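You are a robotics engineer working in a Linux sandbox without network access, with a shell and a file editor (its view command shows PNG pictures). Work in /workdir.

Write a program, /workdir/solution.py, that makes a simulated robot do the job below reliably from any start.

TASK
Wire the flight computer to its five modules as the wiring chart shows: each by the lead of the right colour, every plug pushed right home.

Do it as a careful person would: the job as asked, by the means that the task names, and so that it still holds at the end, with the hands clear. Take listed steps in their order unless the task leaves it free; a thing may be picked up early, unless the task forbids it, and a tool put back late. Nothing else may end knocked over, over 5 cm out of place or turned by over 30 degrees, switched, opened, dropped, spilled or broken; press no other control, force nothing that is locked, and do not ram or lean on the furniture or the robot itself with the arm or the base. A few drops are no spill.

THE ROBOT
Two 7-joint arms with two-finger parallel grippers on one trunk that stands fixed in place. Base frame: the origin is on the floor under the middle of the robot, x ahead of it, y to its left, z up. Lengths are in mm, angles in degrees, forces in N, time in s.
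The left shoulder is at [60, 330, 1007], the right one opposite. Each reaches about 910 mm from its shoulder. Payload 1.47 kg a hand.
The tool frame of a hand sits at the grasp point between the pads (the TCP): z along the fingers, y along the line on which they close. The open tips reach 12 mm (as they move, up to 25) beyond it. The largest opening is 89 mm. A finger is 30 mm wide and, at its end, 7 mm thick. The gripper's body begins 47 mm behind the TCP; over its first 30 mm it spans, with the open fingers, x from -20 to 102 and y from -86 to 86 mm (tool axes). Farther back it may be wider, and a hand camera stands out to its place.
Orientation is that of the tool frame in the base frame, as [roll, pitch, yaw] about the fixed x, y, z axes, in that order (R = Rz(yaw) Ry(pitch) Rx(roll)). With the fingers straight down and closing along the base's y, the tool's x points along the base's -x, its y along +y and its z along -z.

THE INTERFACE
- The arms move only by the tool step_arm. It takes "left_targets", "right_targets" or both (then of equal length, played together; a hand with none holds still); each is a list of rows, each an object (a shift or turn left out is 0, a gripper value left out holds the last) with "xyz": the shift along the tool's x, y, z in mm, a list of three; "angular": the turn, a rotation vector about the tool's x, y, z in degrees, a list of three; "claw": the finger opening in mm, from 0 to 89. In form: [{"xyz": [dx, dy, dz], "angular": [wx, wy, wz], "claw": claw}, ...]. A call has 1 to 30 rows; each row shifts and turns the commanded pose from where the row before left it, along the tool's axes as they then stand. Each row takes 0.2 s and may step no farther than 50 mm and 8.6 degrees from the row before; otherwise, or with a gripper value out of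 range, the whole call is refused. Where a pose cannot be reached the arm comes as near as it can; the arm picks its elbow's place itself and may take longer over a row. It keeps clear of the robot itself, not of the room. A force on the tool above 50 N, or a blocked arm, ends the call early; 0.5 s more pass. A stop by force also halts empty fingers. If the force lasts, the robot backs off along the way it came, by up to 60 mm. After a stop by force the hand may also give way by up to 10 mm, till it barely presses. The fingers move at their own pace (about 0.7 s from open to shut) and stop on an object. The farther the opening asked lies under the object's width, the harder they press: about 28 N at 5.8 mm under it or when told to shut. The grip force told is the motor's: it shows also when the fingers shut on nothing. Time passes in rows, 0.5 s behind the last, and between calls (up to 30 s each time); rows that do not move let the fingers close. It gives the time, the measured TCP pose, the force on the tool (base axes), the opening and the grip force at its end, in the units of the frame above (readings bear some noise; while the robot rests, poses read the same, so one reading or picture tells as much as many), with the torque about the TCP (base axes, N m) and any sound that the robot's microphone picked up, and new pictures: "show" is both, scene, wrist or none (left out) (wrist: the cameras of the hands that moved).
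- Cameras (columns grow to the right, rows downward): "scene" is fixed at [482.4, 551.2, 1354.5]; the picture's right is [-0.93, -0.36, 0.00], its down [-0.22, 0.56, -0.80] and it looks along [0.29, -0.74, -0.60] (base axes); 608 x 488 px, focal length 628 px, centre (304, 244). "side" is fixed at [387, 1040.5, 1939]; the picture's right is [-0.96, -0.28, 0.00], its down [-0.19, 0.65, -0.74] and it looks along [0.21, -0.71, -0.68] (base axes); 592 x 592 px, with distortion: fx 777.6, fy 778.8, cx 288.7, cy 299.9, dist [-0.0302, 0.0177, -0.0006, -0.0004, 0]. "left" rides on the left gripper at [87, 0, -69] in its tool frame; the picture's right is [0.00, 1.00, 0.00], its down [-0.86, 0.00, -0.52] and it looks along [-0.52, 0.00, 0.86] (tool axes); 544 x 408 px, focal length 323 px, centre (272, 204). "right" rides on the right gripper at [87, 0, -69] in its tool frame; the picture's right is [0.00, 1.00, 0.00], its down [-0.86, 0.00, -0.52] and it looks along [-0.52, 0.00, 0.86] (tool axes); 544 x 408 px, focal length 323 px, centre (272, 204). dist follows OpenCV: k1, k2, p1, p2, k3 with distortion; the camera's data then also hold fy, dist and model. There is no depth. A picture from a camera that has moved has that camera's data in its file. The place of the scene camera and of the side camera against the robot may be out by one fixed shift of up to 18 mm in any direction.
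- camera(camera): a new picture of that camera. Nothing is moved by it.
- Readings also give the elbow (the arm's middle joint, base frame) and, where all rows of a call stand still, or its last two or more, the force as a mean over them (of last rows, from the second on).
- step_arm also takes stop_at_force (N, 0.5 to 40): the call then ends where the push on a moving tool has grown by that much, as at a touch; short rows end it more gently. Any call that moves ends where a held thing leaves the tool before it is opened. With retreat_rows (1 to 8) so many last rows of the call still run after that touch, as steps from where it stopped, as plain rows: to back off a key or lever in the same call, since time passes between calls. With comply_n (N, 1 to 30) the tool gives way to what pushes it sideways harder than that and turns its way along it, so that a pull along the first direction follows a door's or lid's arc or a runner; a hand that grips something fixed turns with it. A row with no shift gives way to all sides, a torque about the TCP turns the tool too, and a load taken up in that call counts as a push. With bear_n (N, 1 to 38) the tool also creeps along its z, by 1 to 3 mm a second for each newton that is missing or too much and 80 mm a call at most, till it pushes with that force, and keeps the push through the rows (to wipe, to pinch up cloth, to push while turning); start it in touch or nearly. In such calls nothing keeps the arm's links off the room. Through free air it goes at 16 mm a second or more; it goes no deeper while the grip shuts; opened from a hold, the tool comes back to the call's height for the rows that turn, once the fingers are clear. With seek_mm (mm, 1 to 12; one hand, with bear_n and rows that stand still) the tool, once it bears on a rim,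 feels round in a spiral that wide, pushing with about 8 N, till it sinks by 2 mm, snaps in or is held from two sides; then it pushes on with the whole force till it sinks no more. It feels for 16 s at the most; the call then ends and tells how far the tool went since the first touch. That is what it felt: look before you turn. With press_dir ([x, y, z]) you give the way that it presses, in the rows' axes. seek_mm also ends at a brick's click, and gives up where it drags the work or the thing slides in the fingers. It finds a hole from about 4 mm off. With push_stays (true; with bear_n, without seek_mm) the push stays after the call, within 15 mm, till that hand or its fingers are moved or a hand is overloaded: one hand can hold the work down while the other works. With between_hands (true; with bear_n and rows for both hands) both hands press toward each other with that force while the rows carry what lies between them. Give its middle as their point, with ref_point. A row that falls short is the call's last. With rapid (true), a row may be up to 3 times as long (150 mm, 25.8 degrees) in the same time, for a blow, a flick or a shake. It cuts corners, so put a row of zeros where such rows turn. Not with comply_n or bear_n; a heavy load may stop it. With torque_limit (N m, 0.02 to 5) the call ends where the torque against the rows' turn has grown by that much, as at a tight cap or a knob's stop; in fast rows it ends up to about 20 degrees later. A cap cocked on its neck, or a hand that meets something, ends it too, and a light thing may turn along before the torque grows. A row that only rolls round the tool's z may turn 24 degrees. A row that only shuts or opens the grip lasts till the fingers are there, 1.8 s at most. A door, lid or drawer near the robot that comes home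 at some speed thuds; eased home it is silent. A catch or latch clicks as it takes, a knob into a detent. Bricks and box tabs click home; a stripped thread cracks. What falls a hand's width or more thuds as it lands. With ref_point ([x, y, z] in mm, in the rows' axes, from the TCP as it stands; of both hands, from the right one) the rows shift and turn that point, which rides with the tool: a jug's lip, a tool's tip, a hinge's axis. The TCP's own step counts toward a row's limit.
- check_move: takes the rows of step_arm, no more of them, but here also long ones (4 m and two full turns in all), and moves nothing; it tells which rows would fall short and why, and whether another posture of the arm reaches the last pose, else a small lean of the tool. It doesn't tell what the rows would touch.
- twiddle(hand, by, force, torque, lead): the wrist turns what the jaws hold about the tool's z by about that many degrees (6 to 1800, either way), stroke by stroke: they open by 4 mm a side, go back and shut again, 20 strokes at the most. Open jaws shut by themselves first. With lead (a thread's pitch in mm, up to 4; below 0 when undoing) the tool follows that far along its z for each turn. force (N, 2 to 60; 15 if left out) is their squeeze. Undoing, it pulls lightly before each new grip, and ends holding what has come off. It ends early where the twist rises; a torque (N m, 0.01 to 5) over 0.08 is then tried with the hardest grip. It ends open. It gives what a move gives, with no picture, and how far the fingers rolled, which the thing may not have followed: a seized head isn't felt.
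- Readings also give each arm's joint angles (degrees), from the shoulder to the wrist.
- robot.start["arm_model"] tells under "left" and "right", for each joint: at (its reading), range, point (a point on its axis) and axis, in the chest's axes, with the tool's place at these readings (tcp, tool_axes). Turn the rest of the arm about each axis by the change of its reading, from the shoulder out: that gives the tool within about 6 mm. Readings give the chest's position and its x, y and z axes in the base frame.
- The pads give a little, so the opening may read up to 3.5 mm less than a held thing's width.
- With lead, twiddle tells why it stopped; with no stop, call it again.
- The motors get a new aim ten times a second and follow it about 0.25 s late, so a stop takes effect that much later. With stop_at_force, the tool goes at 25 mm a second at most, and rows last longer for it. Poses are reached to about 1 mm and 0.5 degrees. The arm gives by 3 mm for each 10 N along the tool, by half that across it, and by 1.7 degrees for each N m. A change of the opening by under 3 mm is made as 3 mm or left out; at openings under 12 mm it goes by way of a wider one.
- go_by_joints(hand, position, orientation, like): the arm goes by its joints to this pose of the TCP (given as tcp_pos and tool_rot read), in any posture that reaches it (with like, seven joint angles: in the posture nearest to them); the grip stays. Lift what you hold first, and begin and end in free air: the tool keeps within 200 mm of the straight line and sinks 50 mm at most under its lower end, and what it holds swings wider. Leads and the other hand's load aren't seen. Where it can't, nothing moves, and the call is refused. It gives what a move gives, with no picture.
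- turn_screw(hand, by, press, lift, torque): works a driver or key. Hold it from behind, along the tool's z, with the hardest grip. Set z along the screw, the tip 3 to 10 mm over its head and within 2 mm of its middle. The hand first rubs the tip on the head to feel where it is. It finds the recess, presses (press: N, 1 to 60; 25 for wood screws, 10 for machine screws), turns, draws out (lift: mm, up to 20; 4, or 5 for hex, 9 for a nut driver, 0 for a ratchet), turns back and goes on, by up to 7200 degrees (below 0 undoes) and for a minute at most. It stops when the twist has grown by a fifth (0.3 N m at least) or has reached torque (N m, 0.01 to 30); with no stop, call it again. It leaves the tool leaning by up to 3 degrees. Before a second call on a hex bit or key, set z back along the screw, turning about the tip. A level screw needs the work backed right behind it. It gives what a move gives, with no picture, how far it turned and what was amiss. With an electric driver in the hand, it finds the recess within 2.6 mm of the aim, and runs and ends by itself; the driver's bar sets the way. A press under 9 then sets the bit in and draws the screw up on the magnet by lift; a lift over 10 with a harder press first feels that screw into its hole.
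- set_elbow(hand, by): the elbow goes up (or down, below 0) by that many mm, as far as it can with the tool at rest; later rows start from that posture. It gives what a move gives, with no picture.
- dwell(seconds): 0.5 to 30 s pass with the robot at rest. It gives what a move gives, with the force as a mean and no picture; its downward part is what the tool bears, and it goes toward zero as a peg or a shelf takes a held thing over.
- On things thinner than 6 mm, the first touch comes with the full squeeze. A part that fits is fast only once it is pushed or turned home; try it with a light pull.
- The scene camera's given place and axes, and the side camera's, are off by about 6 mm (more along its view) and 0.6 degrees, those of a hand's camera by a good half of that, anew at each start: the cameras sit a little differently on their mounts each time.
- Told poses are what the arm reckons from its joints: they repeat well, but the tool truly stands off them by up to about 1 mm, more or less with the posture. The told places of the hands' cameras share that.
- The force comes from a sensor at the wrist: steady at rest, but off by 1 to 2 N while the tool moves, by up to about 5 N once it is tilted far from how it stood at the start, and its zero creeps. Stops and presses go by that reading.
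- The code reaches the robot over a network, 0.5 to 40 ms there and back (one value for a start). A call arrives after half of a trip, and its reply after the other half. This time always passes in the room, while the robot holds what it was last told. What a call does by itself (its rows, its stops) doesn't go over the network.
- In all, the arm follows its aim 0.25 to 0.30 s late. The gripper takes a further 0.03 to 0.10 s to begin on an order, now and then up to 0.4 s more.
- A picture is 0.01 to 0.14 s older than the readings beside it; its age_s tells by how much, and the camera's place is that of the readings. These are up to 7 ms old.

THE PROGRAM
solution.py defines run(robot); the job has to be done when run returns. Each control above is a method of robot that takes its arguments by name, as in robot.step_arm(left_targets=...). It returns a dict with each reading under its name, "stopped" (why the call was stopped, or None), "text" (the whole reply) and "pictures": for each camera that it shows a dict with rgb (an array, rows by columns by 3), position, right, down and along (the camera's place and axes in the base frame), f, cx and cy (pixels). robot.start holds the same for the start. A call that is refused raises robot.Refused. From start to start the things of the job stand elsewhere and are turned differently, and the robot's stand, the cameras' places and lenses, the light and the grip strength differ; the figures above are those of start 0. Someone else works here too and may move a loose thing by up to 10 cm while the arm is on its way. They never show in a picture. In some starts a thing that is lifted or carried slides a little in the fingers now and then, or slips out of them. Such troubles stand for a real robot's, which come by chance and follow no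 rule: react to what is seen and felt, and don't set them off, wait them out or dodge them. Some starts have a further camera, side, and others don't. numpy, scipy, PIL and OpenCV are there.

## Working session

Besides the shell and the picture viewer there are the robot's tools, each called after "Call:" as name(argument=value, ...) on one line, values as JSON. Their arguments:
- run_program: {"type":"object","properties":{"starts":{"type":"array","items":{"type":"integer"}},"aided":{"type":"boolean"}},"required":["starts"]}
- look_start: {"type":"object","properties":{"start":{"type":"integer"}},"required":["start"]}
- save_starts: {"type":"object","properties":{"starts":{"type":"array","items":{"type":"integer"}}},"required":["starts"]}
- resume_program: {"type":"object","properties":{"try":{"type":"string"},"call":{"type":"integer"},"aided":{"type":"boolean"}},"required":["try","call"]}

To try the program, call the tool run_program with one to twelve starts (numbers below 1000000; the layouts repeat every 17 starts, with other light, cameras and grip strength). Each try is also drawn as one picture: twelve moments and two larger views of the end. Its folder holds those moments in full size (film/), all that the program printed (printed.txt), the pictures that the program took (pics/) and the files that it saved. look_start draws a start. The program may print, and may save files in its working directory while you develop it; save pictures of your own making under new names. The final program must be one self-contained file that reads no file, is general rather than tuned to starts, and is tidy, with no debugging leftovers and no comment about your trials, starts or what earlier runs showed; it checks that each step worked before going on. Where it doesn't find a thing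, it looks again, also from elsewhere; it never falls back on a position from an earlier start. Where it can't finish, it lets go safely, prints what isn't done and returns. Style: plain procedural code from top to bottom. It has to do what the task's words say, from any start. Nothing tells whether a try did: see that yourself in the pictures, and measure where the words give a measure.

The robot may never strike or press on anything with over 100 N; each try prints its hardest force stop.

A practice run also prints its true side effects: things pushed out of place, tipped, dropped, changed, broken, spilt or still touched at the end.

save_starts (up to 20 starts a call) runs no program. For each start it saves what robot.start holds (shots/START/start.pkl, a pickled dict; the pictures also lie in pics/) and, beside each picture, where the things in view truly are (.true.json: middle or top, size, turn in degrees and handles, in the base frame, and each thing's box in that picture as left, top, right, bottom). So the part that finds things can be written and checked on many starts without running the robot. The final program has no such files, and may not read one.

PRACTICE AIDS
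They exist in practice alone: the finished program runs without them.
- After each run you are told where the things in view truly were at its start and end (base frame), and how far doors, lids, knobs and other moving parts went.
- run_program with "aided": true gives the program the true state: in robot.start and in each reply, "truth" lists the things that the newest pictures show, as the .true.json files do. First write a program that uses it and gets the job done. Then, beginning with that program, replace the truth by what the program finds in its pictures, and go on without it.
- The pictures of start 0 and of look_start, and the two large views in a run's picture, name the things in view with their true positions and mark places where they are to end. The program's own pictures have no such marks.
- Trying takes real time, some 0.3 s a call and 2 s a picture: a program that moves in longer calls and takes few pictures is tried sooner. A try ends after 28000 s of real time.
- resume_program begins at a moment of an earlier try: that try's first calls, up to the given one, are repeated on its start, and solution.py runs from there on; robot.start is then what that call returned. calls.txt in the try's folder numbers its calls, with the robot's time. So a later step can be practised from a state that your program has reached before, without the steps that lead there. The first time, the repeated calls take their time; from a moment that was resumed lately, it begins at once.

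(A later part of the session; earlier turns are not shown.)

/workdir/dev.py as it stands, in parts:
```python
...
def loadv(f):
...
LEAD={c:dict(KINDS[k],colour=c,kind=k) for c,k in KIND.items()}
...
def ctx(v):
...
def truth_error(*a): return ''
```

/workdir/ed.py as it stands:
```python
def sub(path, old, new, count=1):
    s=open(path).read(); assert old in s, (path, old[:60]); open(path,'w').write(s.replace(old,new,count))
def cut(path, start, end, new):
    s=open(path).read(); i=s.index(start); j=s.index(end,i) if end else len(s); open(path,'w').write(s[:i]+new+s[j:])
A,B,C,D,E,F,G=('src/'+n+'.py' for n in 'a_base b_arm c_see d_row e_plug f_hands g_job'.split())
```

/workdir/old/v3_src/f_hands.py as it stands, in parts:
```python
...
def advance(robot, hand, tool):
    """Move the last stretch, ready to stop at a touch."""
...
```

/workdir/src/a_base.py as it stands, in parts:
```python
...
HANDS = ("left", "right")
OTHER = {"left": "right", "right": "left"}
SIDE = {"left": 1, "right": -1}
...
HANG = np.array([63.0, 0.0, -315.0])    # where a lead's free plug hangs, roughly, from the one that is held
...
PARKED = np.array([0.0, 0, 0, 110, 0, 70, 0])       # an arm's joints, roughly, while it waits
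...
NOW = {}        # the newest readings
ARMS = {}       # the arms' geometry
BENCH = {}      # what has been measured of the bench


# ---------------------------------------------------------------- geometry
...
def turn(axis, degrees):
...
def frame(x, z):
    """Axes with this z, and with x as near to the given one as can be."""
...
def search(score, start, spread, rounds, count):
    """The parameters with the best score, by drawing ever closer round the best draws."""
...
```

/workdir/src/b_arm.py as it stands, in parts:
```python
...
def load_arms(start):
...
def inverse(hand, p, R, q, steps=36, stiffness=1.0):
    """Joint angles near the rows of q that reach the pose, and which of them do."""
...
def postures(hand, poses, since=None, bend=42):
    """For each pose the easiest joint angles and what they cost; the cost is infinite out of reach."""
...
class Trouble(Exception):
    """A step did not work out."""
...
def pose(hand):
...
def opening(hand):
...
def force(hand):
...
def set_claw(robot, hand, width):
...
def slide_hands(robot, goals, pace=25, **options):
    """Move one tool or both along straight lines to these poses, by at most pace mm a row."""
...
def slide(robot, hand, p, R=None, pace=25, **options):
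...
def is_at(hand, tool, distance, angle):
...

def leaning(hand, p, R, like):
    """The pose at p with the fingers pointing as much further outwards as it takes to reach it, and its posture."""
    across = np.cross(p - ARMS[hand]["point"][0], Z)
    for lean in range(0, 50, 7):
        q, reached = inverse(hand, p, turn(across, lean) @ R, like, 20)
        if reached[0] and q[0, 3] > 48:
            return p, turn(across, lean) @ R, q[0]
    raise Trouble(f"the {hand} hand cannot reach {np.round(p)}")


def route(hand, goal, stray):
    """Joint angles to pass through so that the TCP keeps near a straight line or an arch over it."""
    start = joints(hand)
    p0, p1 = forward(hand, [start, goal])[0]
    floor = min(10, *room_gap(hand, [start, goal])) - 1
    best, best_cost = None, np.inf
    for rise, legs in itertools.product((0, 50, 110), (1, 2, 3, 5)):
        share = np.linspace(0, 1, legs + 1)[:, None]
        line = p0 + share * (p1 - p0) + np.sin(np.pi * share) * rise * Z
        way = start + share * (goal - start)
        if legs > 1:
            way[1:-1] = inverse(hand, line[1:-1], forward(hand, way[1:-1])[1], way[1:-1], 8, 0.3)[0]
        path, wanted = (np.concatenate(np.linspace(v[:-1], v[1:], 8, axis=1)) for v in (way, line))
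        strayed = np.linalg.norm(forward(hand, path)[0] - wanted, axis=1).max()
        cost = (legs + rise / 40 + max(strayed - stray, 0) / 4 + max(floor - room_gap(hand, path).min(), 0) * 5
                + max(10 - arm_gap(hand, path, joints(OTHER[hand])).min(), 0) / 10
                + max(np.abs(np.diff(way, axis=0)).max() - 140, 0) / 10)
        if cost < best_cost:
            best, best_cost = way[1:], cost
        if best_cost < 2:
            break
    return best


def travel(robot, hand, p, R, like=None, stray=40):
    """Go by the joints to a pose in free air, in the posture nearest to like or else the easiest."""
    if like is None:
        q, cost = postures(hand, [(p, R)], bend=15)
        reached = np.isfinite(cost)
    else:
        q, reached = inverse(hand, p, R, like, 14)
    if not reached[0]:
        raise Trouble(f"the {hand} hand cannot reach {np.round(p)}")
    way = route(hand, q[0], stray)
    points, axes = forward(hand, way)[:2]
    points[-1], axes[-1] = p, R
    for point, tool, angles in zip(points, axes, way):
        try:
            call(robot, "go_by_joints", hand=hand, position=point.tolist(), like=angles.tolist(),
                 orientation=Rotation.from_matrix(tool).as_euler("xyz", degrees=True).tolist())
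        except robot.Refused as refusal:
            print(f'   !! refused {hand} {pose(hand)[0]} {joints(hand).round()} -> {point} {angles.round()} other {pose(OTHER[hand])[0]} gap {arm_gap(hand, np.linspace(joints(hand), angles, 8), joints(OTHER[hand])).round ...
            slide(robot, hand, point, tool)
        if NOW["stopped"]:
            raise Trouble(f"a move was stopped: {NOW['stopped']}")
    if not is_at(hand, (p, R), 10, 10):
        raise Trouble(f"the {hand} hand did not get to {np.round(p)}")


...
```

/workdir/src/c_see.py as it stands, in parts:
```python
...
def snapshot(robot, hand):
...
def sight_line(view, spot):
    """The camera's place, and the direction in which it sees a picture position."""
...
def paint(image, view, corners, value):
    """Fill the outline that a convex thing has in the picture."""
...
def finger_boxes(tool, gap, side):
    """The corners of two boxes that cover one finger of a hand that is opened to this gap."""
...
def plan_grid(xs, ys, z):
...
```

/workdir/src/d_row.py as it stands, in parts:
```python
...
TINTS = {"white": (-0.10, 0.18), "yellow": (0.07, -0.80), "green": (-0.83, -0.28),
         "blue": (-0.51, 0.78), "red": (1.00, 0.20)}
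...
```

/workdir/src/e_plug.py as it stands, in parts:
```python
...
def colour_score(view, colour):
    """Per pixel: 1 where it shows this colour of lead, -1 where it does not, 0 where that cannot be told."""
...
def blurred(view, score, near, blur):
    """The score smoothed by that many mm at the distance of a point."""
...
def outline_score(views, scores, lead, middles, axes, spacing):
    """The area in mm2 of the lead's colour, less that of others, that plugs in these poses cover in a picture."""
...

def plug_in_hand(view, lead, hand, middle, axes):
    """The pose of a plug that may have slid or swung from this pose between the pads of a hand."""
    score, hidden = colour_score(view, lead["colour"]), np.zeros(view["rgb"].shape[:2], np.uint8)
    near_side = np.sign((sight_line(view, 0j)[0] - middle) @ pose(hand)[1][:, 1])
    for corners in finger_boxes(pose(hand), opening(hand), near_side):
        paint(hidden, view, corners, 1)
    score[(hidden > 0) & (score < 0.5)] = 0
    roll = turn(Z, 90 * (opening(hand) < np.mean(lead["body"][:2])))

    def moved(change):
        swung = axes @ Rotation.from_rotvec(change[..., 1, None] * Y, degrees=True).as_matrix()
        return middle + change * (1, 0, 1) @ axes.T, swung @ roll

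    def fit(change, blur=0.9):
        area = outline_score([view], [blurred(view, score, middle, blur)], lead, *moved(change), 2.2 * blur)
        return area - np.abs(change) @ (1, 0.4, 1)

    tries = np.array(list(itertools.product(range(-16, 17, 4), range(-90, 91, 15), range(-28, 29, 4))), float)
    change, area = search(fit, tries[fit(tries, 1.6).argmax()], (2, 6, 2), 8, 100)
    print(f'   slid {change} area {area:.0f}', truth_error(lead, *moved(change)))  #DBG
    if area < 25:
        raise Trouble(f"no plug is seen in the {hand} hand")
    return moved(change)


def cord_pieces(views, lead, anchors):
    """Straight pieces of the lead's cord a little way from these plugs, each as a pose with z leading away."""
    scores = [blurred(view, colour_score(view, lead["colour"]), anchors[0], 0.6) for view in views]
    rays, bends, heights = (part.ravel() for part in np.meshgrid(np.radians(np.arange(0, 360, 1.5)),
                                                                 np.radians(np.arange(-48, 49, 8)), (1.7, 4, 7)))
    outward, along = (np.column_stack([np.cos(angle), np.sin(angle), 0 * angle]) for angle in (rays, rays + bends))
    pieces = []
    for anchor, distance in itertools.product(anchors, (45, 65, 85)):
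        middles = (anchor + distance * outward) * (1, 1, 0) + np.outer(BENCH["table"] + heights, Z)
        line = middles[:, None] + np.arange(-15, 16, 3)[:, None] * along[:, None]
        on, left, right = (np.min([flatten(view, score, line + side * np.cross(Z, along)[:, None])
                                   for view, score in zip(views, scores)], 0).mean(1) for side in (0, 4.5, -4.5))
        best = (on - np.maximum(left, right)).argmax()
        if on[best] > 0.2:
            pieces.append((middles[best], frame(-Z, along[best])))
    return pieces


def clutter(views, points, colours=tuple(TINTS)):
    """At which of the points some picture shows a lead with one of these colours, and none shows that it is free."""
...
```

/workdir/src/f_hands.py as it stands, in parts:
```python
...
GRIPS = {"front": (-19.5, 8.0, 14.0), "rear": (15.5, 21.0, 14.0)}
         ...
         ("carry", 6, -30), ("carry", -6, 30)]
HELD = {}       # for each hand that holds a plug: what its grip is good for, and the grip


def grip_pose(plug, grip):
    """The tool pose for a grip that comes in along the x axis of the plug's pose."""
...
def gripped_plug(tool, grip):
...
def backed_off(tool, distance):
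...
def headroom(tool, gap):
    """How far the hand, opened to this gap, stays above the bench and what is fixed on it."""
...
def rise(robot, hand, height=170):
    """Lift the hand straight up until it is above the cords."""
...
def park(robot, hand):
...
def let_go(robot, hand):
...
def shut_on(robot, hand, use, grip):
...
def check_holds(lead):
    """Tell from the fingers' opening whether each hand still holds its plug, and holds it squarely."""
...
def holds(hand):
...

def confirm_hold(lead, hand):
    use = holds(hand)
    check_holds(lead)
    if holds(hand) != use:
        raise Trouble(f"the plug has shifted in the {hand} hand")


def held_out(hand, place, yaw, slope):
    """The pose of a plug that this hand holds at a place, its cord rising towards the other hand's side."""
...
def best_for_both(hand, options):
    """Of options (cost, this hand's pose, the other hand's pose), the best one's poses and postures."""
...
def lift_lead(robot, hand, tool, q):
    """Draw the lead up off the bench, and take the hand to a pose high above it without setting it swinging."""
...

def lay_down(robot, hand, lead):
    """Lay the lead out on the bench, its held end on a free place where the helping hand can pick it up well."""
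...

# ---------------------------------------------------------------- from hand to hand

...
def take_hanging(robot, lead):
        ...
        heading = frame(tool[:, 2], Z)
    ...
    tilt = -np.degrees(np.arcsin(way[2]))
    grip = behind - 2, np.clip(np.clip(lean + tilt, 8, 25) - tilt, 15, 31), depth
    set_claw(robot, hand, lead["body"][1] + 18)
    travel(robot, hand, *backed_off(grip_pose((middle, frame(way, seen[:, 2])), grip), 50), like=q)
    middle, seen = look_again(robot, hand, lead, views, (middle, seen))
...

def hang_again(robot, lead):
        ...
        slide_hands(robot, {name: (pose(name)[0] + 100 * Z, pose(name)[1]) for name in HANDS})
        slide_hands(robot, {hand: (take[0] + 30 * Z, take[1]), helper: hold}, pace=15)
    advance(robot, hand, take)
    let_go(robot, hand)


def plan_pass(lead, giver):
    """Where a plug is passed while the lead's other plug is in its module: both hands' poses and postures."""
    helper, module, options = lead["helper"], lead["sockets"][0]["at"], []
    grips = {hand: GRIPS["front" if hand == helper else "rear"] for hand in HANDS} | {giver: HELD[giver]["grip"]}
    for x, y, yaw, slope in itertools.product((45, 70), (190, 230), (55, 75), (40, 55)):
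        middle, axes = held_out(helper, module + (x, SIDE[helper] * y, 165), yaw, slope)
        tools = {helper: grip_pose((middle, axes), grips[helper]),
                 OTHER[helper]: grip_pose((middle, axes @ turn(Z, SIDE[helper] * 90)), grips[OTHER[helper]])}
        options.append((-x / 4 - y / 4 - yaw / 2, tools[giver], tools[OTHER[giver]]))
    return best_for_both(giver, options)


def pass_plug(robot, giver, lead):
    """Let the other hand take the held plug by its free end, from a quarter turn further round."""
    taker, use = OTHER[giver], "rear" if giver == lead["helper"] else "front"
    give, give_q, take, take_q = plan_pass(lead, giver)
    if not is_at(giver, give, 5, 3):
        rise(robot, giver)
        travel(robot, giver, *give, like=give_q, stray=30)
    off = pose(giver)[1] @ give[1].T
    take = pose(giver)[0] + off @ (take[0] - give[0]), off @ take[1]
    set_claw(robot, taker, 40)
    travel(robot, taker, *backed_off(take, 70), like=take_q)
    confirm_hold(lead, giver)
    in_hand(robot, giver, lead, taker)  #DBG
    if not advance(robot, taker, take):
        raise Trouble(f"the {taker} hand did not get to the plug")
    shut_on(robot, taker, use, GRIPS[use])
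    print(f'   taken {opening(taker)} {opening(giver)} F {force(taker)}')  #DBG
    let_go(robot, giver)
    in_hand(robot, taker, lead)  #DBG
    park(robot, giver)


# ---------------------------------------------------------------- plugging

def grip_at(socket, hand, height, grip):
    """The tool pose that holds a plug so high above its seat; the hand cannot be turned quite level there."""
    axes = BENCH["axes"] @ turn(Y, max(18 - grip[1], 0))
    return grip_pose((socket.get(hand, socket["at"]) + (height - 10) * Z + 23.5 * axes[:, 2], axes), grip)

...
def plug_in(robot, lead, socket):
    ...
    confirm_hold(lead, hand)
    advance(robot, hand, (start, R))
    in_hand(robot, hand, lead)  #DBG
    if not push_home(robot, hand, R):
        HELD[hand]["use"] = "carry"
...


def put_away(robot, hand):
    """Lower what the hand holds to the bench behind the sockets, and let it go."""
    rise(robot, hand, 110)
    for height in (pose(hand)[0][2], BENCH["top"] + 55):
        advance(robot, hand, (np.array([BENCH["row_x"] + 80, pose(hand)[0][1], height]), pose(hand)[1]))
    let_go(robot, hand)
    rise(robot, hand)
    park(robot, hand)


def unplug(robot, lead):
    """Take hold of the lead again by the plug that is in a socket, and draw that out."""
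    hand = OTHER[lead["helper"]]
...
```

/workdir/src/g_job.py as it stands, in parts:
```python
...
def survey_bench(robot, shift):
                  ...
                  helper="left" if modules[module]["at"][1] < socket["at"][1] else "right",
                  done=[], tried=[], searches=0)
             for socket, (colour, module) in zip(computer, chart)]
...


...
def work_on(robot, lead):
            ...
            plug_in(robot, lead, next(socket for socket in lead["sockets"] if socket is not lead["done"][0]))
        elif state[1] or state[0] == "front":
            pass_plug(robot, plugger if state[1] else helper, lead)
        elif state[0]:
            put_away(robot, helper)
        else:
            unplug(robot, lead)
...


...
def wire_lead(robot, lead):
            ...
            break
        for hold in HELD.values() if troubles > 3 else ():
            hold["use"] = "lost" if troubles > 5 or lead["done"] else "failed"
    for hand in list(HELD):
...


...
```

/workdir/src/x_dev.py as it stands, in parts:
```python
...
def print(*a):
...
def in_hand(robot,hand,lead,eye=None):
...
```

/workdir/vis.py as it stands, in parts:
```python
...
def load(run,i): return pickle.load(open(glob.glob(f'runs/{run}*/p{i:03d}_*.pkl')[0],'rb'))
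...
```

View /workdir/v/a.png

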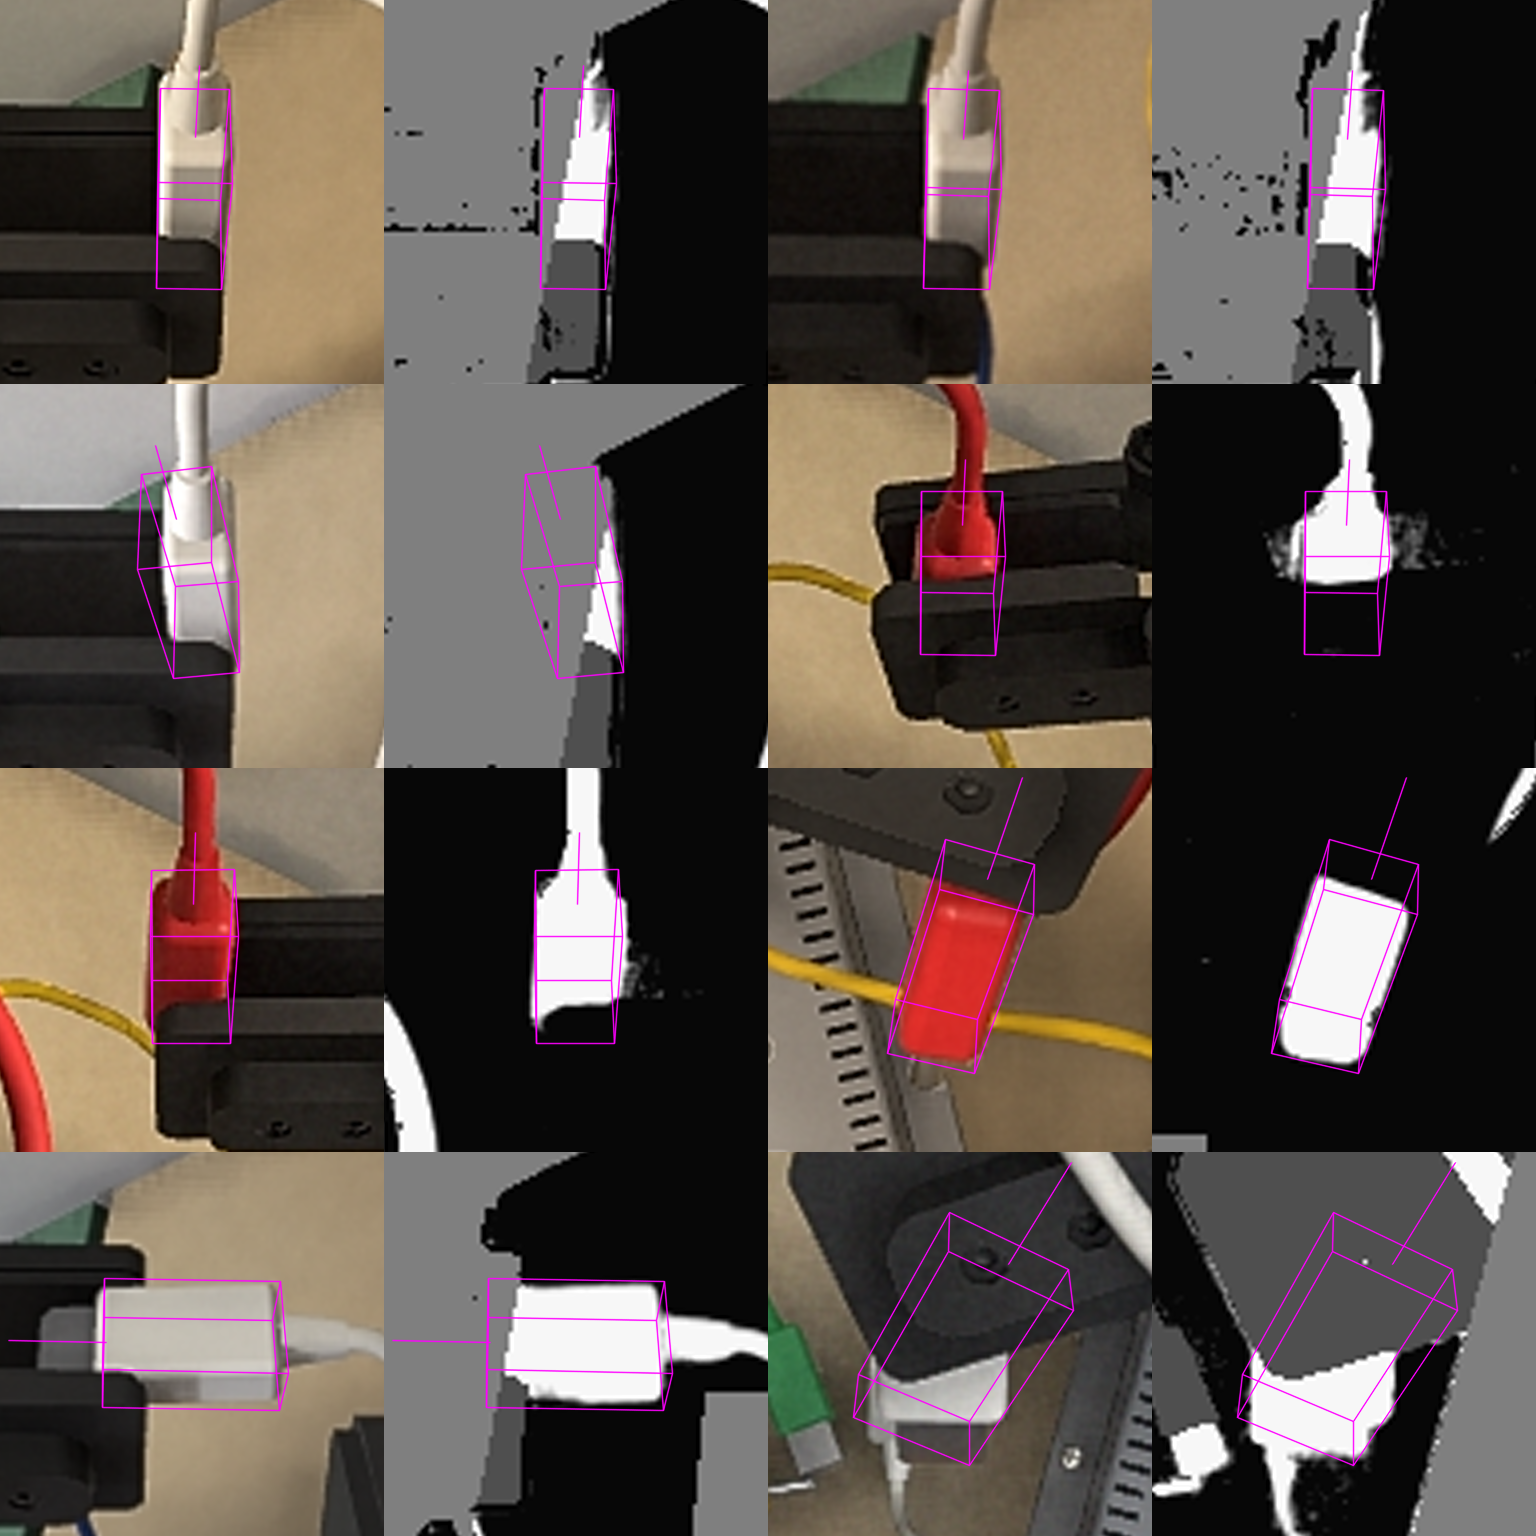

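```bash
cd /workdir; python - <<'E'
from ed import *
cut(E,'def plug_in_hand(','def cord_pieces(','''def plug_in_hand(views, lead, hand, middle, axes):
    """The pose of a plug that may have slid or swung from this pose between the pads of a hand."""
    scores, roll = [], turn(Z, 90 * (opening(hand) < np.mean(lead["body"][:2])))
    for view in views:
        score, hidden = colour_score(view, lead["colour"]), np.zeros(view["rgb"].shape[:2], np.uint8)
        near_side = np.sign((sight_line(view, 0j)[0] - middle) @ pose(hand)[1][:, 1])
        for corners in finger_boxes(pose(hand), opening(hand), near_side) if view["hand"] != hand else ():
            paint(hidden, view, corners, 1)
        scores.append(np.where((hidden > 0) & (score < 0.5), np.float32(0), score))

    def moved(change):
        swung = axes @ Rotation.from_rotvec(change[..., 1, None] * Y, degrees=True).as_matrix()
        return middle + change * (1, 0, 1) @ axes.T, swung @ roll

    def fit(change, blur=0.9):
        smooth = [blurred(view, score, middle, blur) for view, score in zip(views, scores)]
        return outline_score(views, smooth, lead, *moved(change), 2.2 * blur) - np.abs(change) @ (0.7, 0.5, 0.7)

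    tries = np.array(list(itertools.product(range(-16, 17, 4), range(-90, 91, 15), range(-28, 29, 4))), float)
    change, area = search(fit, tries[fit(tries, 1.6).argmax()], (2, 6, 2), 8, 100)
    print(f'   slid {change} area {area:.0f}', truth_error(lead, *moved(change)))  #DBG
    return moved(change)


''')
cut(B,'    if like is None:\n        q, cost','    if not reached[0]:\n        raise Trouble(f"the {hand} hand cannot reach {np.round(p)}")\n    way','''    q, reached = (None, [False]) if like is None else inverse(hand, p, R, like, 14)
    if not reached[0] and hand not in HELD:
        q, cost = postures(hand, [(p, R)], bend=15)
        reached = np.isfinite(cost)
''')
sub(A,'BENCH = {}      # what has been measured of the bench\n','BENCH = {}      # what has been measured of the bench\nHELD = {}       # for each hand that holds a lead: what its grip is good for, the grip, and how the lead hangs\n')
sub(F,'HELD = {}       # for each hand that holds a plug: what its grip is good for, and the grip\n','')
cut(F,'def plan_pass(','# ---------------------------------------------------------------- plugging','''def plan_pass(lead, giver):
    """Where a plug is passed, with little slack in the cord to the module: both hands' poses and postures."""
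    helper, tauter, options = lead["helper"], lead["snags"] % 3, []
    grips = {hand: GRIPS["front" if hand == helper else "rear"] for hand in HANDS} | {giver: HELD[giver]["grip"]}
    for x, y, yaw, slope in itertools.product((45, 70), (225, 250), (55, 75), (15, 30)):
        place = lead["sockets"][0]["at"] + (x - 25 * tauter, SIDE[helper] * (y + 12 * tauter), 165)
        middle, axes = held_out(helper, place, yaw, slope)
        tools = {helper: grip_pose((middle, axes), grips[helper]),
                 OTHER[helper]: grip_pose((middle, axes @ turn(Z, SIDE[helper] * 90)), grips[OTHER[helper]])}
        options.append((2 * slope - x / 4 - y - yaw / 2, tools[giver], tools[OTHER[giver]]))
    return best_for_both(giver, options)


def aim_at_held(robot, lead, giver, use):
    """Look at the plug in the giver's fingers: the pose in which the other hand takes it, and the grip it gets."""
    (middle, axes), (behind, lean, depth) = gripped_plug(pose(giver), HELD[giver]["grip"]), GRIPS[use]
    place, seen = plug_in_hand([snapshot(robot, hand) for hand in HANDS], lead, giver, middle, axes)
    if seen[:, 2] @ axes[:, 2] < 0.6 or opening(giver) < 5:
        HELD[giver]["use"] = "lost"
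        raise Trouble(f"the plug cannot be taken from the {giver} hand")
    shift = (place + behind * (seen[:, 2] - axes[:, 2]) - middle) @ axes
    sunk, _, slid = np.where(np.abs(shift) > 4, shift, 0)
    nearest = HELD[giver]["grip"][0] + 35 * np.sign(behind)      # the two hands' fingers must pass each other
    aim = (max if use == "rear" else min)(behind + slid, nearest)
    plug = middle + sunk * axes[:, 0], axes @ turn(Z, SIDE[giver] * 90)
    return grip_pose(plug, (aim, lean, depth)), (aim - slid, lean, depth)


def pass_plug(robot, giver, lead):
    """Let the other hand take the held plug by its free end, from a quarter turn further round."""
    taker, use = OTHER[giver], "rear" if giver == lead["helper"] else "front"
    give, give_q, take, take_q = plan_pass(lead, giver)
    if not is_at(giver, give, 5, 3):
        rise(robot, giver)
        travel(robot, giver, *give, like=give_q, stray=30)
    set_claw(robot, taker, lead["body"][1] + 18)
    travel(robot, taker, *backed_off(take, 70), like=take_q)
    confirm_hold(lead, giver)
    in_hand(robot, giver, lead, taker)  #DBG
    (take, grip), free = aim_at_held(robot, lead, giver, use), force(taker)
    slide(robot, taker, *backed_off(take, 45))
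    arrived = advance(robot, taker, take)
    print(f'   arrived {arrived} dF {force(taker) - free} grip {grip[0]:.1f}')  #DBG
    if arrived:
        shut_on(robot, taker, use if abs(grip[0] - GRIPS[use][0]) < 6.5 else "carry", grip)
    print(f'   taken {opening(taker)} {opening(giver)} dF {force(taker) - free}')  #DBG
    if not arrived or (force(taker) - free) @ take[1][:, 0] > 4:
        HELD.pop(taker, None)
        lead["snags"] += 1
        raise Trouble(f"the cord is in the way of the {taker} hand")
    let_go(robot, giver)
    in_hand(robot, taker, lead)  #DBG
    park(robot, giver)
    check_holds(lead)
    if holds(taker) != use:
        raise Trouble(f"the {taker} hand does not hold the plug well")


''')
sub(F,'''    confirm_hold(lead, hand)
    advance(robot, hand, (start, R))
''','''    advance(robot, hand, (start, R))
    confirm_hold(lead, hand)
''')
cut(F,'    grip = behind - 2,','    set_claw(robot, hand, lead["body"][1] + 18)\n    travel(robot, hand, *backed_off(grip_pose((middle, frame(way','''    grips = [(behind - 4, np.clip(np.clip(lean + tilt, 8, 25) - tilt, 15, 31) + more, depth) for more in (0, 7, 14)]
    poses = [backed_off(grip_pose((middle, frame(way, seen[:, 2])), grip), 50) for grip in grips]
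    qs, efforts = postures(hand, poses, q)
    best = (efforts + (0, 40, 80)).argmin()
    grip, q = grips[best], qs[best]
''')
sub(F,'travel(robot, hand, *backed_off(grip_pose((middle, frame(way, seen[:, 2])), grip), 50), like=q)','travel(robot, hand, *poses[best], like=q)')
sub(F,'''        slide_hands(robot, {hand: (take[0] + 30 * Z, take[1]), helper: hold}, pace=15)
    advance(robot, hand, take)
''','''        slide_hands(robot, {hand: (take[0] + 60 * Z, take[1]), helper: hold}, pace=15)
''')
cut(F,'def put_away(','def unplug(','''def put_away(robot, hand):
    """Lower what the hand holds over the bench behind the sockets, and let it go."""
    rise(robot, hand)
    tool = np.array([BENCH["row_x"] + 80, *pose(hand)[0][1:]]), pose(hand)[1]
    advance(robot, hand, tool)
    advance(robot, hand, (pose(hand)[0] - max(headroom(pose(hand), 30) - 50, 0) * Z, tool[1]))
    let_go(robot, hand)
    rise(robot, hand)
    park(robot, hand)


''')
sub(G,'''        elif state[1] or state[0] == "front":
            pass_plug(robot, plugger if state[1] else helper, lead)
        elif state[0]:
            put_away(robot, helper)
''','''        elif HELD:
            pass_plug(robot, plugger if state[1] else helper, lead)
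''')
sub(G,'done=[], tried=[], searches=0)','done=[], tried=[], searches=0, snags=0)')
sub(G,'''if troubles > 3 else ():
            hold["use"] = "lost" if troubles > 5 or lead["done"] else "failed"''','''if troubles > 3 + len(lead["done"]) else ():
            hold["use"] = "lost" if troubles > 5 or lead["done"] else "failed"''')
E
grep -n "lay_down" -A32 src/f_hands.py | sed -n 1,5p >/dev/null
cat > t44.py <<'E'
exec(open('dev.py').read())
st=pickle.load(open('shots/0/start.pkl','rb')); load_arms(st); NOW.update(st)
v=loadv(glob.glob('runs/025_start8/p020_*.pkl')[0]); ctx(v); y0=BENCH['row_y']
import builtins
for shift in (-50,100):
  BENCH['row_y']=(y0[0]+shift,y0[1]+shift)
  for name,helper,ym in (('red','right',145),('blue','right',70),('yellow','left',-240),('green','left',-390)):
    HELD.clear(); HELD[helper]=dict(grip=(-19.5,0,20))
    for snags in (0,2):
      lead=dict(helper=helper,snags=snags,sockets=[dict(at=np.array([583,ym+shift,769.]))])
      builtins.print(name,shift,snags,end=''); 
      try: plan_pass(lead,helper)
      except Trouble as t: print(t)
E
python t44.py | cut -c1-190
```

```text
red -50 0   both #14 cost -237 right [ 646.8 -178.2  948.3] [  9.  22.   1.  93.  15.  59. -72.] other [ 645.5 -132.5  939.3] [ 43.  51.  -4. 100.   6. -56.  76.]
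red -50 2   both #14 cost -239 right [ 596.8 -202.2  948.3] [  9.  12.  -1. 107.  17.  56. -75.] other [ 595.5 -156.5  939.3] [ 47.  49.  -1. 105.  13. -59.  71.]
blue -50 0   both #14 cost -234 right [ 646.8 -253.2  948.3] [  3.  21.  -1.  95.  17.  61. -80.] other [ 645.5 -207.5  939.3] [ 52.  59.  -8.  84.  16. -47.  73.]
blue -50 2   both #14 cost -236 right [ 596.8 -277.2  948.3] [  1.  11.  -1. 108.  17.  58. -84.] other [ 595.5 -231.5  939.3] [ 56.  57.  -5.  88.  23. -51.  66.]
yellow -50 0   both #14 cost -227 left [646.8 -16.8 948.3] [ 26.  36.   2.  73.  11.  61. -52.] other [645.5 -62.5 939.3] [-11.  46.  34. 125. -20. -63.  58.]
yellow -50 2   both #14 cost -223 left [596.8   7.2 948.3] [ 24.  24.   5.  92.  11.  54. -53.] other [595.5 -38.5 939.3] [ 22.  37.   1. 132. -13. -74.  78.]
green -50 0   both #4 cost -219 left [ 614.2 -170.3  948.3] [ 43.  51.  -4.  49.   8.  66. -17.] other [ 628.7 -213.7  939.3] [ -8.  19.  -1. 126. 110.  71. -72.]
green -50 2   both #12 cost -230 left [ 589.2 -146.3  948.3] [ 43.  40.  -4.  68.   7.  58. -17.] other [ 603.7 -189.7  939.3] [ -6.  16.   0. 132. 113.  70. -74.]
red 100 0   both #14 cost -230 right [646.8 -28.2 948.3] [ 22.  31.   2.  80.  12.  59. -56.] other [645.5  17.5 939.3] [ 20.  42.   4. 120. -14. -67.  77.]
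red 100 2   both #14 cost -227 right [596.8 -52.2 948.3] [ 24.  20.  -1.  97.  15.  54. -59.] other [595.5  -6.5 939.3] [ 29.  39.   1. 127.  -6. -71.  77.]
blue 100 0   both #14 cost -236 right [ 646.8 -103.2  948.3] [ 15.  26.   2.  88.  14.  58. -64.] other [645.5 -57.5 939.3] [ 33.  46.  -1. 112.  -4. -62.  78.]
blue 100 2   both #14 cost -234 right [ 596.8 -127.2  948.3] [ 16.  15.   0. 104.  16.  54. -67.] other [595.5 -81.5 939.3] [ 39.  43.  -0. 118.   4. -66.  75.]
yellow 100 0   both #14 cost -238 left [646.8 133.2 948.3] [ 13.  24.   2.  91.  14.  58. -67.] other [645.5  87.5 939.3] [ 38.  48.  -3. 107.   0. -60.  78.]
yellow 100 2   both #14 cost -237 left [596.8 157.2 948.3] [ 13.  14.   0. 105.  16.  55. -70.] other [595.5 111.5 939.3] [ 43.  45.  -0. 113.   8. -63.  73.]
green 100 0   both #14 cost -227 left [646.8 -16.8 948.3] [ 26.  36.   2.  73.  11.  61. -52.] other [645.5 -62.5 939.3] [-11.  46.  34. 125. -20. -63.  58.]
green 100 2   both #14 cost -223 left [596.8   7.2 948.3] [ 24.  24.   5.  92.  11.  54. -53.] other [595.5 -38.5 939.3] [ 22.  37.   1. 132. -13. -74.  78.]
```

```bash
cd /workdir; python - <<'E'
from ed import *
cut(F,'def lay_down(','# ---------------------------------------------------------------- from hand to hand','''def free_places(hand, lead):
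    """Where this hand may lay the lead out: the cost, the held end's place, the cord's heading and its far end."""
    others, (right_end, left_end) = tuple(colour for colour in TINTS if colour != lead["colour"]), BENCH["row_y"]
    patch = np.concatenate([plan_grid(np.arange(-50, 31, 3), np.arange(-42, 43, 3), z) for z in (3, 10, 30, 55, 80)])
    weights = np.exp(-((patch[..., 0] + 12) / 35) ** 2 - (patch[..., 1] / 28) ** 2 - patch[..., 2] / 70)
    for x, y, yaw in itertools.product((90, 115, 140, 165), range(-400, 300, 20), range(-90, 91, 30)):
        if right_end < y < left_end - 20 and min(SIDE[hand] * y, SIDE[lead["helper"]] * y) > -110:
            place, axes = held_out(hand, (BENCH["row_x"] + x, y, BENCH["table"]), yaw, 0)
            far = np.clip(place + 250 * axes[:, 2], (0, right_end - 40, 0), (BENCH["row_x"] + 190, left_end - 20, np.inf))
            crowd = np.average(clutter(lead["overview"], place + patch @ frame(axes[:, 2], Z).T, others), weights=weights)
            arches = sum(np.exp(-((y - np.mean(ys)) / 90) ** 2 - (x / 150) ** 4) for ys in BENCH["spans"])
            yield 1500 * crowd + 40 * arches - (far - place) @ axes[:, 2] / 5 - x / 5, place, yaw, far


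def plan_laying(hand, lead):
    """The poses and postures in which to hold the lead up and to set it down, and the place of its held end."""
    on_edge = opening(hand) > 7 and abs(opening(hand) - lead["body"][1]) > 1.2
    grip = (60, *HELD[hand]["grip"][1:]) if opening(hand) < 7 else HELD[hand]["grip"]
    places = sorted(free_places(hand, lead), key=lambda option: option[0])[:250]
    for swing, slope in itertools.product((SIDE[hand] * 50 * on_edge, 0), (50, 75, 25)):
        lows, picks, highs = [], [], []
        for _, place, yaw, far in places:
            axes = held_out(hand, place, yaw, 0)[1]
            lows.append(grip_pose((place + 28 * Z, axes @ turn(Z, swing)), grip))
            picks.append(grip_pose((place + 6 * Z, axes), (-19.5, 0, 20)))
            highs.append(grip_pose(held_out(hand, far - HANG[0] * axes[:, 2] + 440 * Z, yaw, slope), HELD[hand]["grip"]))
        (low_q, effort), (high_q, high_effort) = postures(hand, lows, PARKED), postures(hand, highs, PARKED)
        costs = [option[0] for option in places] + 0.3 * (effort + high_effort + postures(lead["helper"], picks, PARKED)[1])
        best = costs.argmin()
        print(f'   lay {hand} {swing} {slope} {lows[best][0]} from {highs[best][0]} cost {costs[best]:.0f} finite {np.isfinite(effort).sum()} {np.isfinite(high_effort).sum()} {np.isfinite(costs).sum()} q {high_q[best].round()} {low_q[best].round()}')  #DBG
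        if np.isfinite(costs[best]):
            return highs[best], high_q[best], lows[best], low_q[best], places[best][1]
    HELD[hand]["use"] = "lost"
    raise Trouble("there is no place to lay the lead down")


def lay_down(robot, hand, lead):
    """Lay the lead out on the bench, its held end on a free place where the helping hand can pick it up well."""
    high, high_q, low, low_q, place = plan_laying(hand, lead)
    park(robot, OTHER[hand])
    lift_lead(robot, hand, high, high_q)
    travel(robot, hand, *leaning(hand, low[0] + 70 * Z, low[1], low_q), stray=30)
    advance(robot, hand, low)
    if holds(hand) == "failed":       # the other end may serve better
        lead["tried"].append(place)
    let_go(robot, hand)
    rise(robot, hand)


''')
E
cat > t45.py <<'E'
exec(open('dev.py').read())
st=pickle.load(open('shots/0/start.pkl','rb')); load_arms(st); NOW.update(st)
def views(s,ps): return [loadv(glob.glob(f'runs/025_start{s}/p{p:03d}_*.pkl')[0]) for p in ps]
for s,ps,colour,helper,cases in ((5,(79,80),'white','left',(('left',(-19.5,0,19),17),('left',(-19.5,0,19),10),('right',(15.5,21,14),10),('right',(0,0,19),3))),
     (3,(101,102),'red','right',(('left',(13.5,21,14),12),('left',(13.5,28,14),14.5),('left',(13.5,21,14),3),('right',(-19.5,0,19),12))),
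     (8,(78,80),'green','left',(('right',(0,0,19),15.5),('right',(0,0,19),13),('right',(11.5,21,14),13)))):
    V=views(s,ps); ctx(V[0]); print(s,[v['tool'][0] for v in V],BENCH['spans'])
    for hand,grip,gap in cases:
        HELD.clear(); HELD[hand]=dict(grip=grip,use='carry'); NOW[hand+'_opening']=gap; t=time.time()
        try: plan_laying(hand,dict(LEAD[colour],helper=helper,overview=V))
        except Trouble as e: print(e)
        print(hand,grip,gap,round(time.time()-t,1))
E
grep -h "green done 0 L None R None" runs/025_start8/log.txt; python t45.py | cut -c1-125
```

```text
548s call 420 pic 81 green done 0 L None R None
599s call 458 pic 87 green done 0 L None R None
5 [array([ 590.6,   73. , 1025.9]), array([ 590.6, -226.9, 1025.8])] [[np.float64(70.52142263394424), np.float64(-2.474675938
   lay left 0 50 [739.  136.9 787.3] from [ 728.7  -18.5 1177.6] cost -43 finite 136 114 81 q [ 14.  32.  11.  60.  30.  51. 
left (-19.5, 0, 19) 17 1.9
   lay left 50 50 [726.4 129.6 780.5] from [ 728.7  -18.5 1177.6] cost -43 finite 36 114 15 q [ 14.  32.  11.  60.  30.  51. 
left (-19.5, 0, 19) 10 1.9
   lay right -50 50 [758.8  19.5 776.7] from [ 748.8 -150.2 1204.4] cost inf finite 10 2 0 q [  13.   37.   27.   46.  -38.  
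   lay right -50 75 [758.8  19.5 776.7] from [ 748.8 -139.7 1203.5] cost inf finite 10 127 0 q [  31.   40.    4.   45.  -42.
   lay right -50 25 [758.8  19.5 776.7] from [ 748.8 -160.1 1200.8] cost inf finite 10 0 0 q [   9.   52.   40.   19.  -35.  
   lay right 0 50 [748.8  19.5 781.4] from [ 748.8 -150.2 1204.4] cost inf finite 40 2 0 q [  13.   37.   27.   46.  -38.  11
   lay right 0 75 [748.8  19.5 781.4] from [ 748.8 -139.7 1203.5] cost inf finite 40 127 0 q [  31.   40.    4.   45.  -42.  
   lay right 0 25 [748.8  19.5 781.4] from [ 748.8 -160.1 1200.8] cost inf finite 40 0 0 q [   9.   52.   40.   19.  -35.  12
there is no place to lay the lead down
right (15.5, 21, 14) 10 9.6
   lay right 0 50 [725.7 -70.  787.3] from [ 706.6 -126.2 1192.5] cost 6 finite 44 127 2 q [ 26.  21.   4.  70. -48.  67.  71
right (0, 0, 19) 3 1.8
3 [array([ 589.7,   72.2, 1026.5]), array([ 589.6, -227.9, 1026.4])] [[np.float64(69.19593430652793), np.float64(-3.320242956
   lay left 0 50 [748.   81.5 781.6] from [ 748.   -88.9 1203.1] cost inf finite 24 4 0 q [ 15.  41.  22.  43.   5.  81. -56.
   lay left 0 75 [748.   81.5 781.6] from [ 748.   -79.2 1201.8] cost inf finite 24 105 0 q [  4.  47.  37.  44.  15.  70. -6
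   lay left 0 25 [748.   81.5 781.6] from [ 748.   -98.3 1200.2] cost inf finite 24 0 0 q [ 29.  34.   3.  50.   1.  85. -57.
   lay left 0 50 [748.   81.5 781.6] from [ 748.   -88.9 1203.1] cost inf finite 24 4 0 q [ 15.  41.  22.  43.   5.  81. -56.
   lay left 0 75 [748.   81.5 781.6] from [ 748.   -79.2 1201.8] cost inf finite 24 105 0 q [  4.  47.  37.  44.  15.  70. -6
   lay left 0 25 [748.   81.5 781.6] from [ 748.   -98.3 1200.2] cost inf finite 24 0 0 q [ 29.  34.   3.  50.   1.  85. -57.
there is no place to lay the lead down
left (13.5, 21, 14) 12 10.5
   lay left 50 50 [738.6  79.9 776.5] from [ 748.   -90.4 1203.9] cost inf finite 8 0 0 q [ 19.  39.  17.  43.   3.  84. -55.
   lay left 50 75 [738.6  79.9 776.5] from [ 748.   -80.3 1203.2] cost inf finite 8 81 0 q [  7.  45.  33.  44.  12.  73. -60
   lay left 50 25 [738.6  79.9 776.5] from [ 748.  -100.  1200.2] cost inf finite 8 0 0 q [ 33.  46.  -3.  28.   1. 100. -59.
   lay left 0 50 [748.   79.9 780.9] from [ 748.   -90.4 1203.9] cost inf finite 18 0 0 q [ 19.  39.  17.  43.   3.  84. -55.
   lay left 0 75 [748.   79.9 780.9] from [ 748.   -80.3 1203.2] cost inf finite 18 81 0 q [  7.  45.  33.  44.  12.  73. -60
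   lay left 0 25 [748.   79.9 780.9] from [ 748.  -100.  1200.2] cost inf finite 18 0 0 q [ 33.  46.  -3.  28.   1. 100. -59.
there is no place to lay the lead down
left (13.5, 28, 14) 14.5 9.8
   lay left 0 50 [748.   35.  781.6] from [ 748.   -88.9 1203.1] cost inf finite 15 4 0 q [ 15.  41.  22.  43.   5.  81. -56.
   lay left 0 75 [748.   35.  781.6] from [ 748.   -79.2 1201.8] cost inf finite 15 105 0 q [  4.  47.  37.  44.  15.  70. -6
   lay left 0 25 [748.   35.  781.6] from [ 748.   -98.3 1200.2] cost inf finite 15 0 0 q [ 29.  34.   3.  50.   1.  85. -57.
   lay left 0 50 [748.   35.  781.6] from [ 748.   -88.9 1203.1] cost inf finite 15 4 0 q [ 15.  41.  22.  43.   5.  81. -56.
   lay left 0 75 [748.   35.  781.6] from [ 748.   -79.2 1201.8] cost inf finite 15 105 0 q [  4.  47.  37.  44.  15.  70. -6
   lay left 0 25 [748.   35.  781.6] from [ 748.   -98.3 1200.2] cost inf finite 15 0 0 q [ 29.  34.   3.  50.   1.  85. -57.
there is no place to lay the lead down
left (13.5, 21, 14) 3 10.1
   lay right 0 50 [ 738.3 -396.9  787.6] from [ 728.  -241.5 1177.8] cost -57 finite 175 152 124 q [-11.  23.   7.  70.  45. 
right (-19.5, 0, 19) 12 2.0
8 [array([644.2, -69.6, 951.1]), array([504.2, -85.1, 825.1])] [[np.float64(70.81611916285709), np.float64(-2.64634321654043)
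   lay right 0 50 [698.4 -20.  786.1] from [ 706.2 -106.2 1191.3] cost 67 finite 60 134 17 q [ 29.  23.   3.  67. -48.  69.  
right (0, 0, 19) 15.5 1.9
   lay right -50 50 [710.8  67.3 779.3] from [ 734.6   58.5 1191.3] cost 132 finite 32 134 1 q [ 19.  40.  10.  44.  25.  55.
right (0, 0, 19) 13 1.8
   lay right -50 50 [758.4 -56.5 775.5] from [ 748.4 -227.6 1200.2] cost inf finite 11 2 0 q [  15.   41.   26.   32.  -45.  
   lay right -50 75 [758.4 -56.5 775.5] from [ 748.4 -218.7 1198.5] cost inf finite 11 136 0 q [  26.   40.    3.   45.  -44.
   lay right -50 25 [758.4 -56.5 775.5] from [ 748.4 -236.4 1197.9] cost inf finite 11 0 0 q [   4.   52.   44.   18.  -40.  
   lay right 0 50 [748.4 -56.5 780.2] from [ 748.4 -227.6 1200.2] cost inf finite 33 2 0 q [  15.   41.   26.   32.  -45.  11
   lay right 0 75 [748.4 -56.5 780.2] from [ 748.4 -218.7 1198.5] cost inf finite 33 136 0 q [  26.   40.    3.   45.  -44.  
   lay right 0 25 [748.4 -56.5 780.2] from [ 748.4 -236.4 1197.9] cost inf finite 33 0 0 q [   4.   52.   44.   18.  -40.  12
there is no place to lay the lead down
right (11.5, 21, 14) 13 10.3
```

```bash
cd /workdir; python - <<'E'
from ed import *
cut(F,'def plan_laying(','def lay_down(','''def plan_laying(hand, lead):
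    """The poses and postures in which to hold the lead up and to set it down, and the place of its held end."""
    on_edge = opening(hand) > 7 and abs(opening(hand) - lead["body"][1]) > 1.2      # then it is rolled over
    grip, options = (60, *HELD[hand]["grip"][1:]) if opening(hand) < 7 else HELD[hand]["grip"], []
    for (cost, place, yaw, far), swing in itertools.product(free_places(hand, lead), (45, -45) if on_edge else (0,)):
        axes = held_out(hand, place, yaw, 0)[1]
        low = outwards(hand, grip_pose((place + 28 * Z, axes @ turn(Z, swing)), grip), 14)
        pick = outwards(lead["helper"], grip_pose((place + 6 * Z, axes), (-19.5, 0, 20)), 8)
        options.append((cost, low, pick, (place, yaw, far - HANG[0] * axes[:, 2])))
    costs, lows, picks, lines = zip(*options)
    low_q, effort = postures(hand, lows, PARKED)
    costs = costs + 0.3 * (effort + postures(lead["helper"], picks, PARKED)[1])
    best = costs.argmin()
    (place, yaw, far), ways = lines[best], list(itertools.product((1, 0.7, 0.4, 0), (0, 40, 80), (50, 70)))
    highs = [grip_pose(held_out(hand, place + share * (far - place) + (-nearer, 0, 440), yaw, slope), HELD[hand]["grip"])
             for share, nearer, slope in ways]
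    high_q, effort = postures(hand, highs, PARKED)
    easiest = (effort + np.array(ways) @ (-200, 1.5, 0.5)).argmin()
    print(f'   lay {hand} {lows[best][0]} yaw {yaw} from {highs[easiest][0]} {ways[easiest]} cost {costs[best]:.0f} finite {np.isfinite(costs).sum()} q {high_q[easiest].round()} {low_q[best].round()}')  #DBG
    if not np.isfinite(costs[best] + effort[easiest]):
        HELD[hand]["use"] = "lost"
        raise Trouble("there is no place to lay the lead down")
    return highs[easiest], high_q[easiest], lows[best], low_q[best], place


''')
cut(B,'def leaning(','def route(','''def outwards(hand, tool, lean):
    """The pose with its fingers pointing so many degrees further away from the shoulder."""
    return tool[0], turn(np.cross(tool[0] - ARMS[hand]["point"][0], Z), lean) @ tool[1]


def leaning(hand, p, R, like):
    """The pose at p with the fingers pointing as much further outwards as it takes to reach it, and its posture."""
    for lean in range(0, 50, 7):
        q, reached = inverse(hand, *outwards(hand, (p, R), lean), like, 20)
        if reached[0] and q[0, 3] > 48:
            return *outwards(hand, (p, R), lean), q[0]
    raise Trouble(f"the {hand} hand cannot reach {np.round(p)}")


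''')
E
python t45.py | cut -c1-175
```

```text
5 [array([ 590.6,   73. , 1025.9]), array([ 590.6, -226.9, 1025.8])] [[np.float64(70.52142263394424), np.float64(-2.474675938498942)]]
   lay left [748.8 139.5 787.3] yaw 90 from [ 708.8  -42.5 1168.5] (1, 40, 70) cost -63 finite 253 q [ 15.  46.  -3.  45.  72.  78. -86.] [ 18.  51.  -4.  76.   4.  39. -77.]
left (-19.5, 0, 19) 17 1.8
   lay left [735.3 139.5 781.7] yaw 90 from [ 708.8  -42.5 1168.5] (1, 40, 70) cost -59 finite 113 q [ 15.  46.  -3.  45.  72.  78. -86.] [ 24.  54.   1. 104.  31. -39. -99.]
left (-19.5, 0, 19) 10 3.1
   lay right [739.5  19.5 777.5] yaw -90 from [ 748.8 -150.2 1204.4] (1, 0, 50) cost -51 finite 66 q [  13.   37.   27.   46.  -38.  119. -166.] [  6.  70.  37.  88.  15. -38.
there is no place to lay the lead down
right (15.5, 21, 14) 10 3.0
   lay right [748.8 -20.  787.3] yaw -90 from [ 748.8 -132.4 1192.5] (1, 0, 50) cost -57 finite 127 q [  29.   39.    6.   46.  -40.  119. -166.] [ 22.  62.   4.  56.  -4.  48
there is no place to lay the lead down
right (0, 0, 19) 3 1.6
3 [array([ 589.7,   72.2, 1026.5]), array([ 589.6, -227.9, 1026.4])] [[np.float64(69.19593430652793), np.float64(-3.3202429564646536)], [np.float64(-314.7035417183806), np.flo
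   lay left [732.3  16.  781.6] yaw -60 from [ 742.5   71.1 1203.1] (1, 0, 50) cost -23 finite 74 q [  20.   39.   31.   42.  -46.  110. -173.] [17. 64.  5. 54. 22. 55. 65.]
there is no place to lay the lead down
left (13.5, 21, 14) 12 1.8
   lay left [750.5  21.8 777.3] yaw -60 from [ 743.3   72.5 1203.9] (1, 0, 50) cost -30 finite 55 q [  23.   51.   26.   19.  -40.  119. -173.] [ 15.  57.   3.  79. 100.  38. 
there is no place to lay the lead down
left (13.5, 28, 14) 14.5 3.0
   lay left [755.5  56.3 781.6] yaw -60 from [ 742.5   71.1 1203.1] (1, 0, 50) cost -21 finite 42 q [  20.   39.   31.   42.  -46.  110. -173.] [14. 68.  5. 46. 20. 60. 63.]
there is no place to lay the lead down
left (13.5, 21, 14) 3 1.7
   lay right [ 748.  -399.5  787.6] yaw 90 from [ 708.  -217.5 1168.7] (1, 40, 70) cost -71 finite 617 q [-10.  44.  -4.  46.  73. 102. -94.] [ -2.  46.  -4.  84.   5.  36. -9
right (-19.5, 0, 19) 12 3.7
8 [array([644.2, -69.6, 951.1]), array([504.2, -85.1, 825.1])] [[np.float64(70.81611916285709), np.float64(-2.64634321654043)], [np.float64(-315.20118259356195), np.float64(-1
   lay right [698.4   0.  786.1] yaw -60 from [ 692.9 -146.5 1185.6] (1, 40, 70) cost 21 finite 184 q [ 46.  40. -19.  53. -58.  91.  91.] [ 22.  52.   8.  74. -10.  40.  92.]
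right (0, 0, 19) 15.5 1.6
   lay right [691.7 -11.6 780.6] yaw -30 from [ 706.2  -86.2 1191.3] (1, 0, 50) cost 39 finite 114 q [ 32.  26.   1.  62. -47.  71.  71.] [ 28.  46.  -7.  95. 116.  32. -53.]
right (0, 0, 19) 13 2.9
   lay right [708.1 -16.3 776.4] yaw -30 from [ 713.1  -90.2 1199.1] (1, 0, 70) cost 33 finite 68 q [ 33.  29.   0.  58. -45.  72.  68.] [ 15.  55.   0.  79.  79.  50. -27.]
right (11.5, 21, 14) 13 3.0
```

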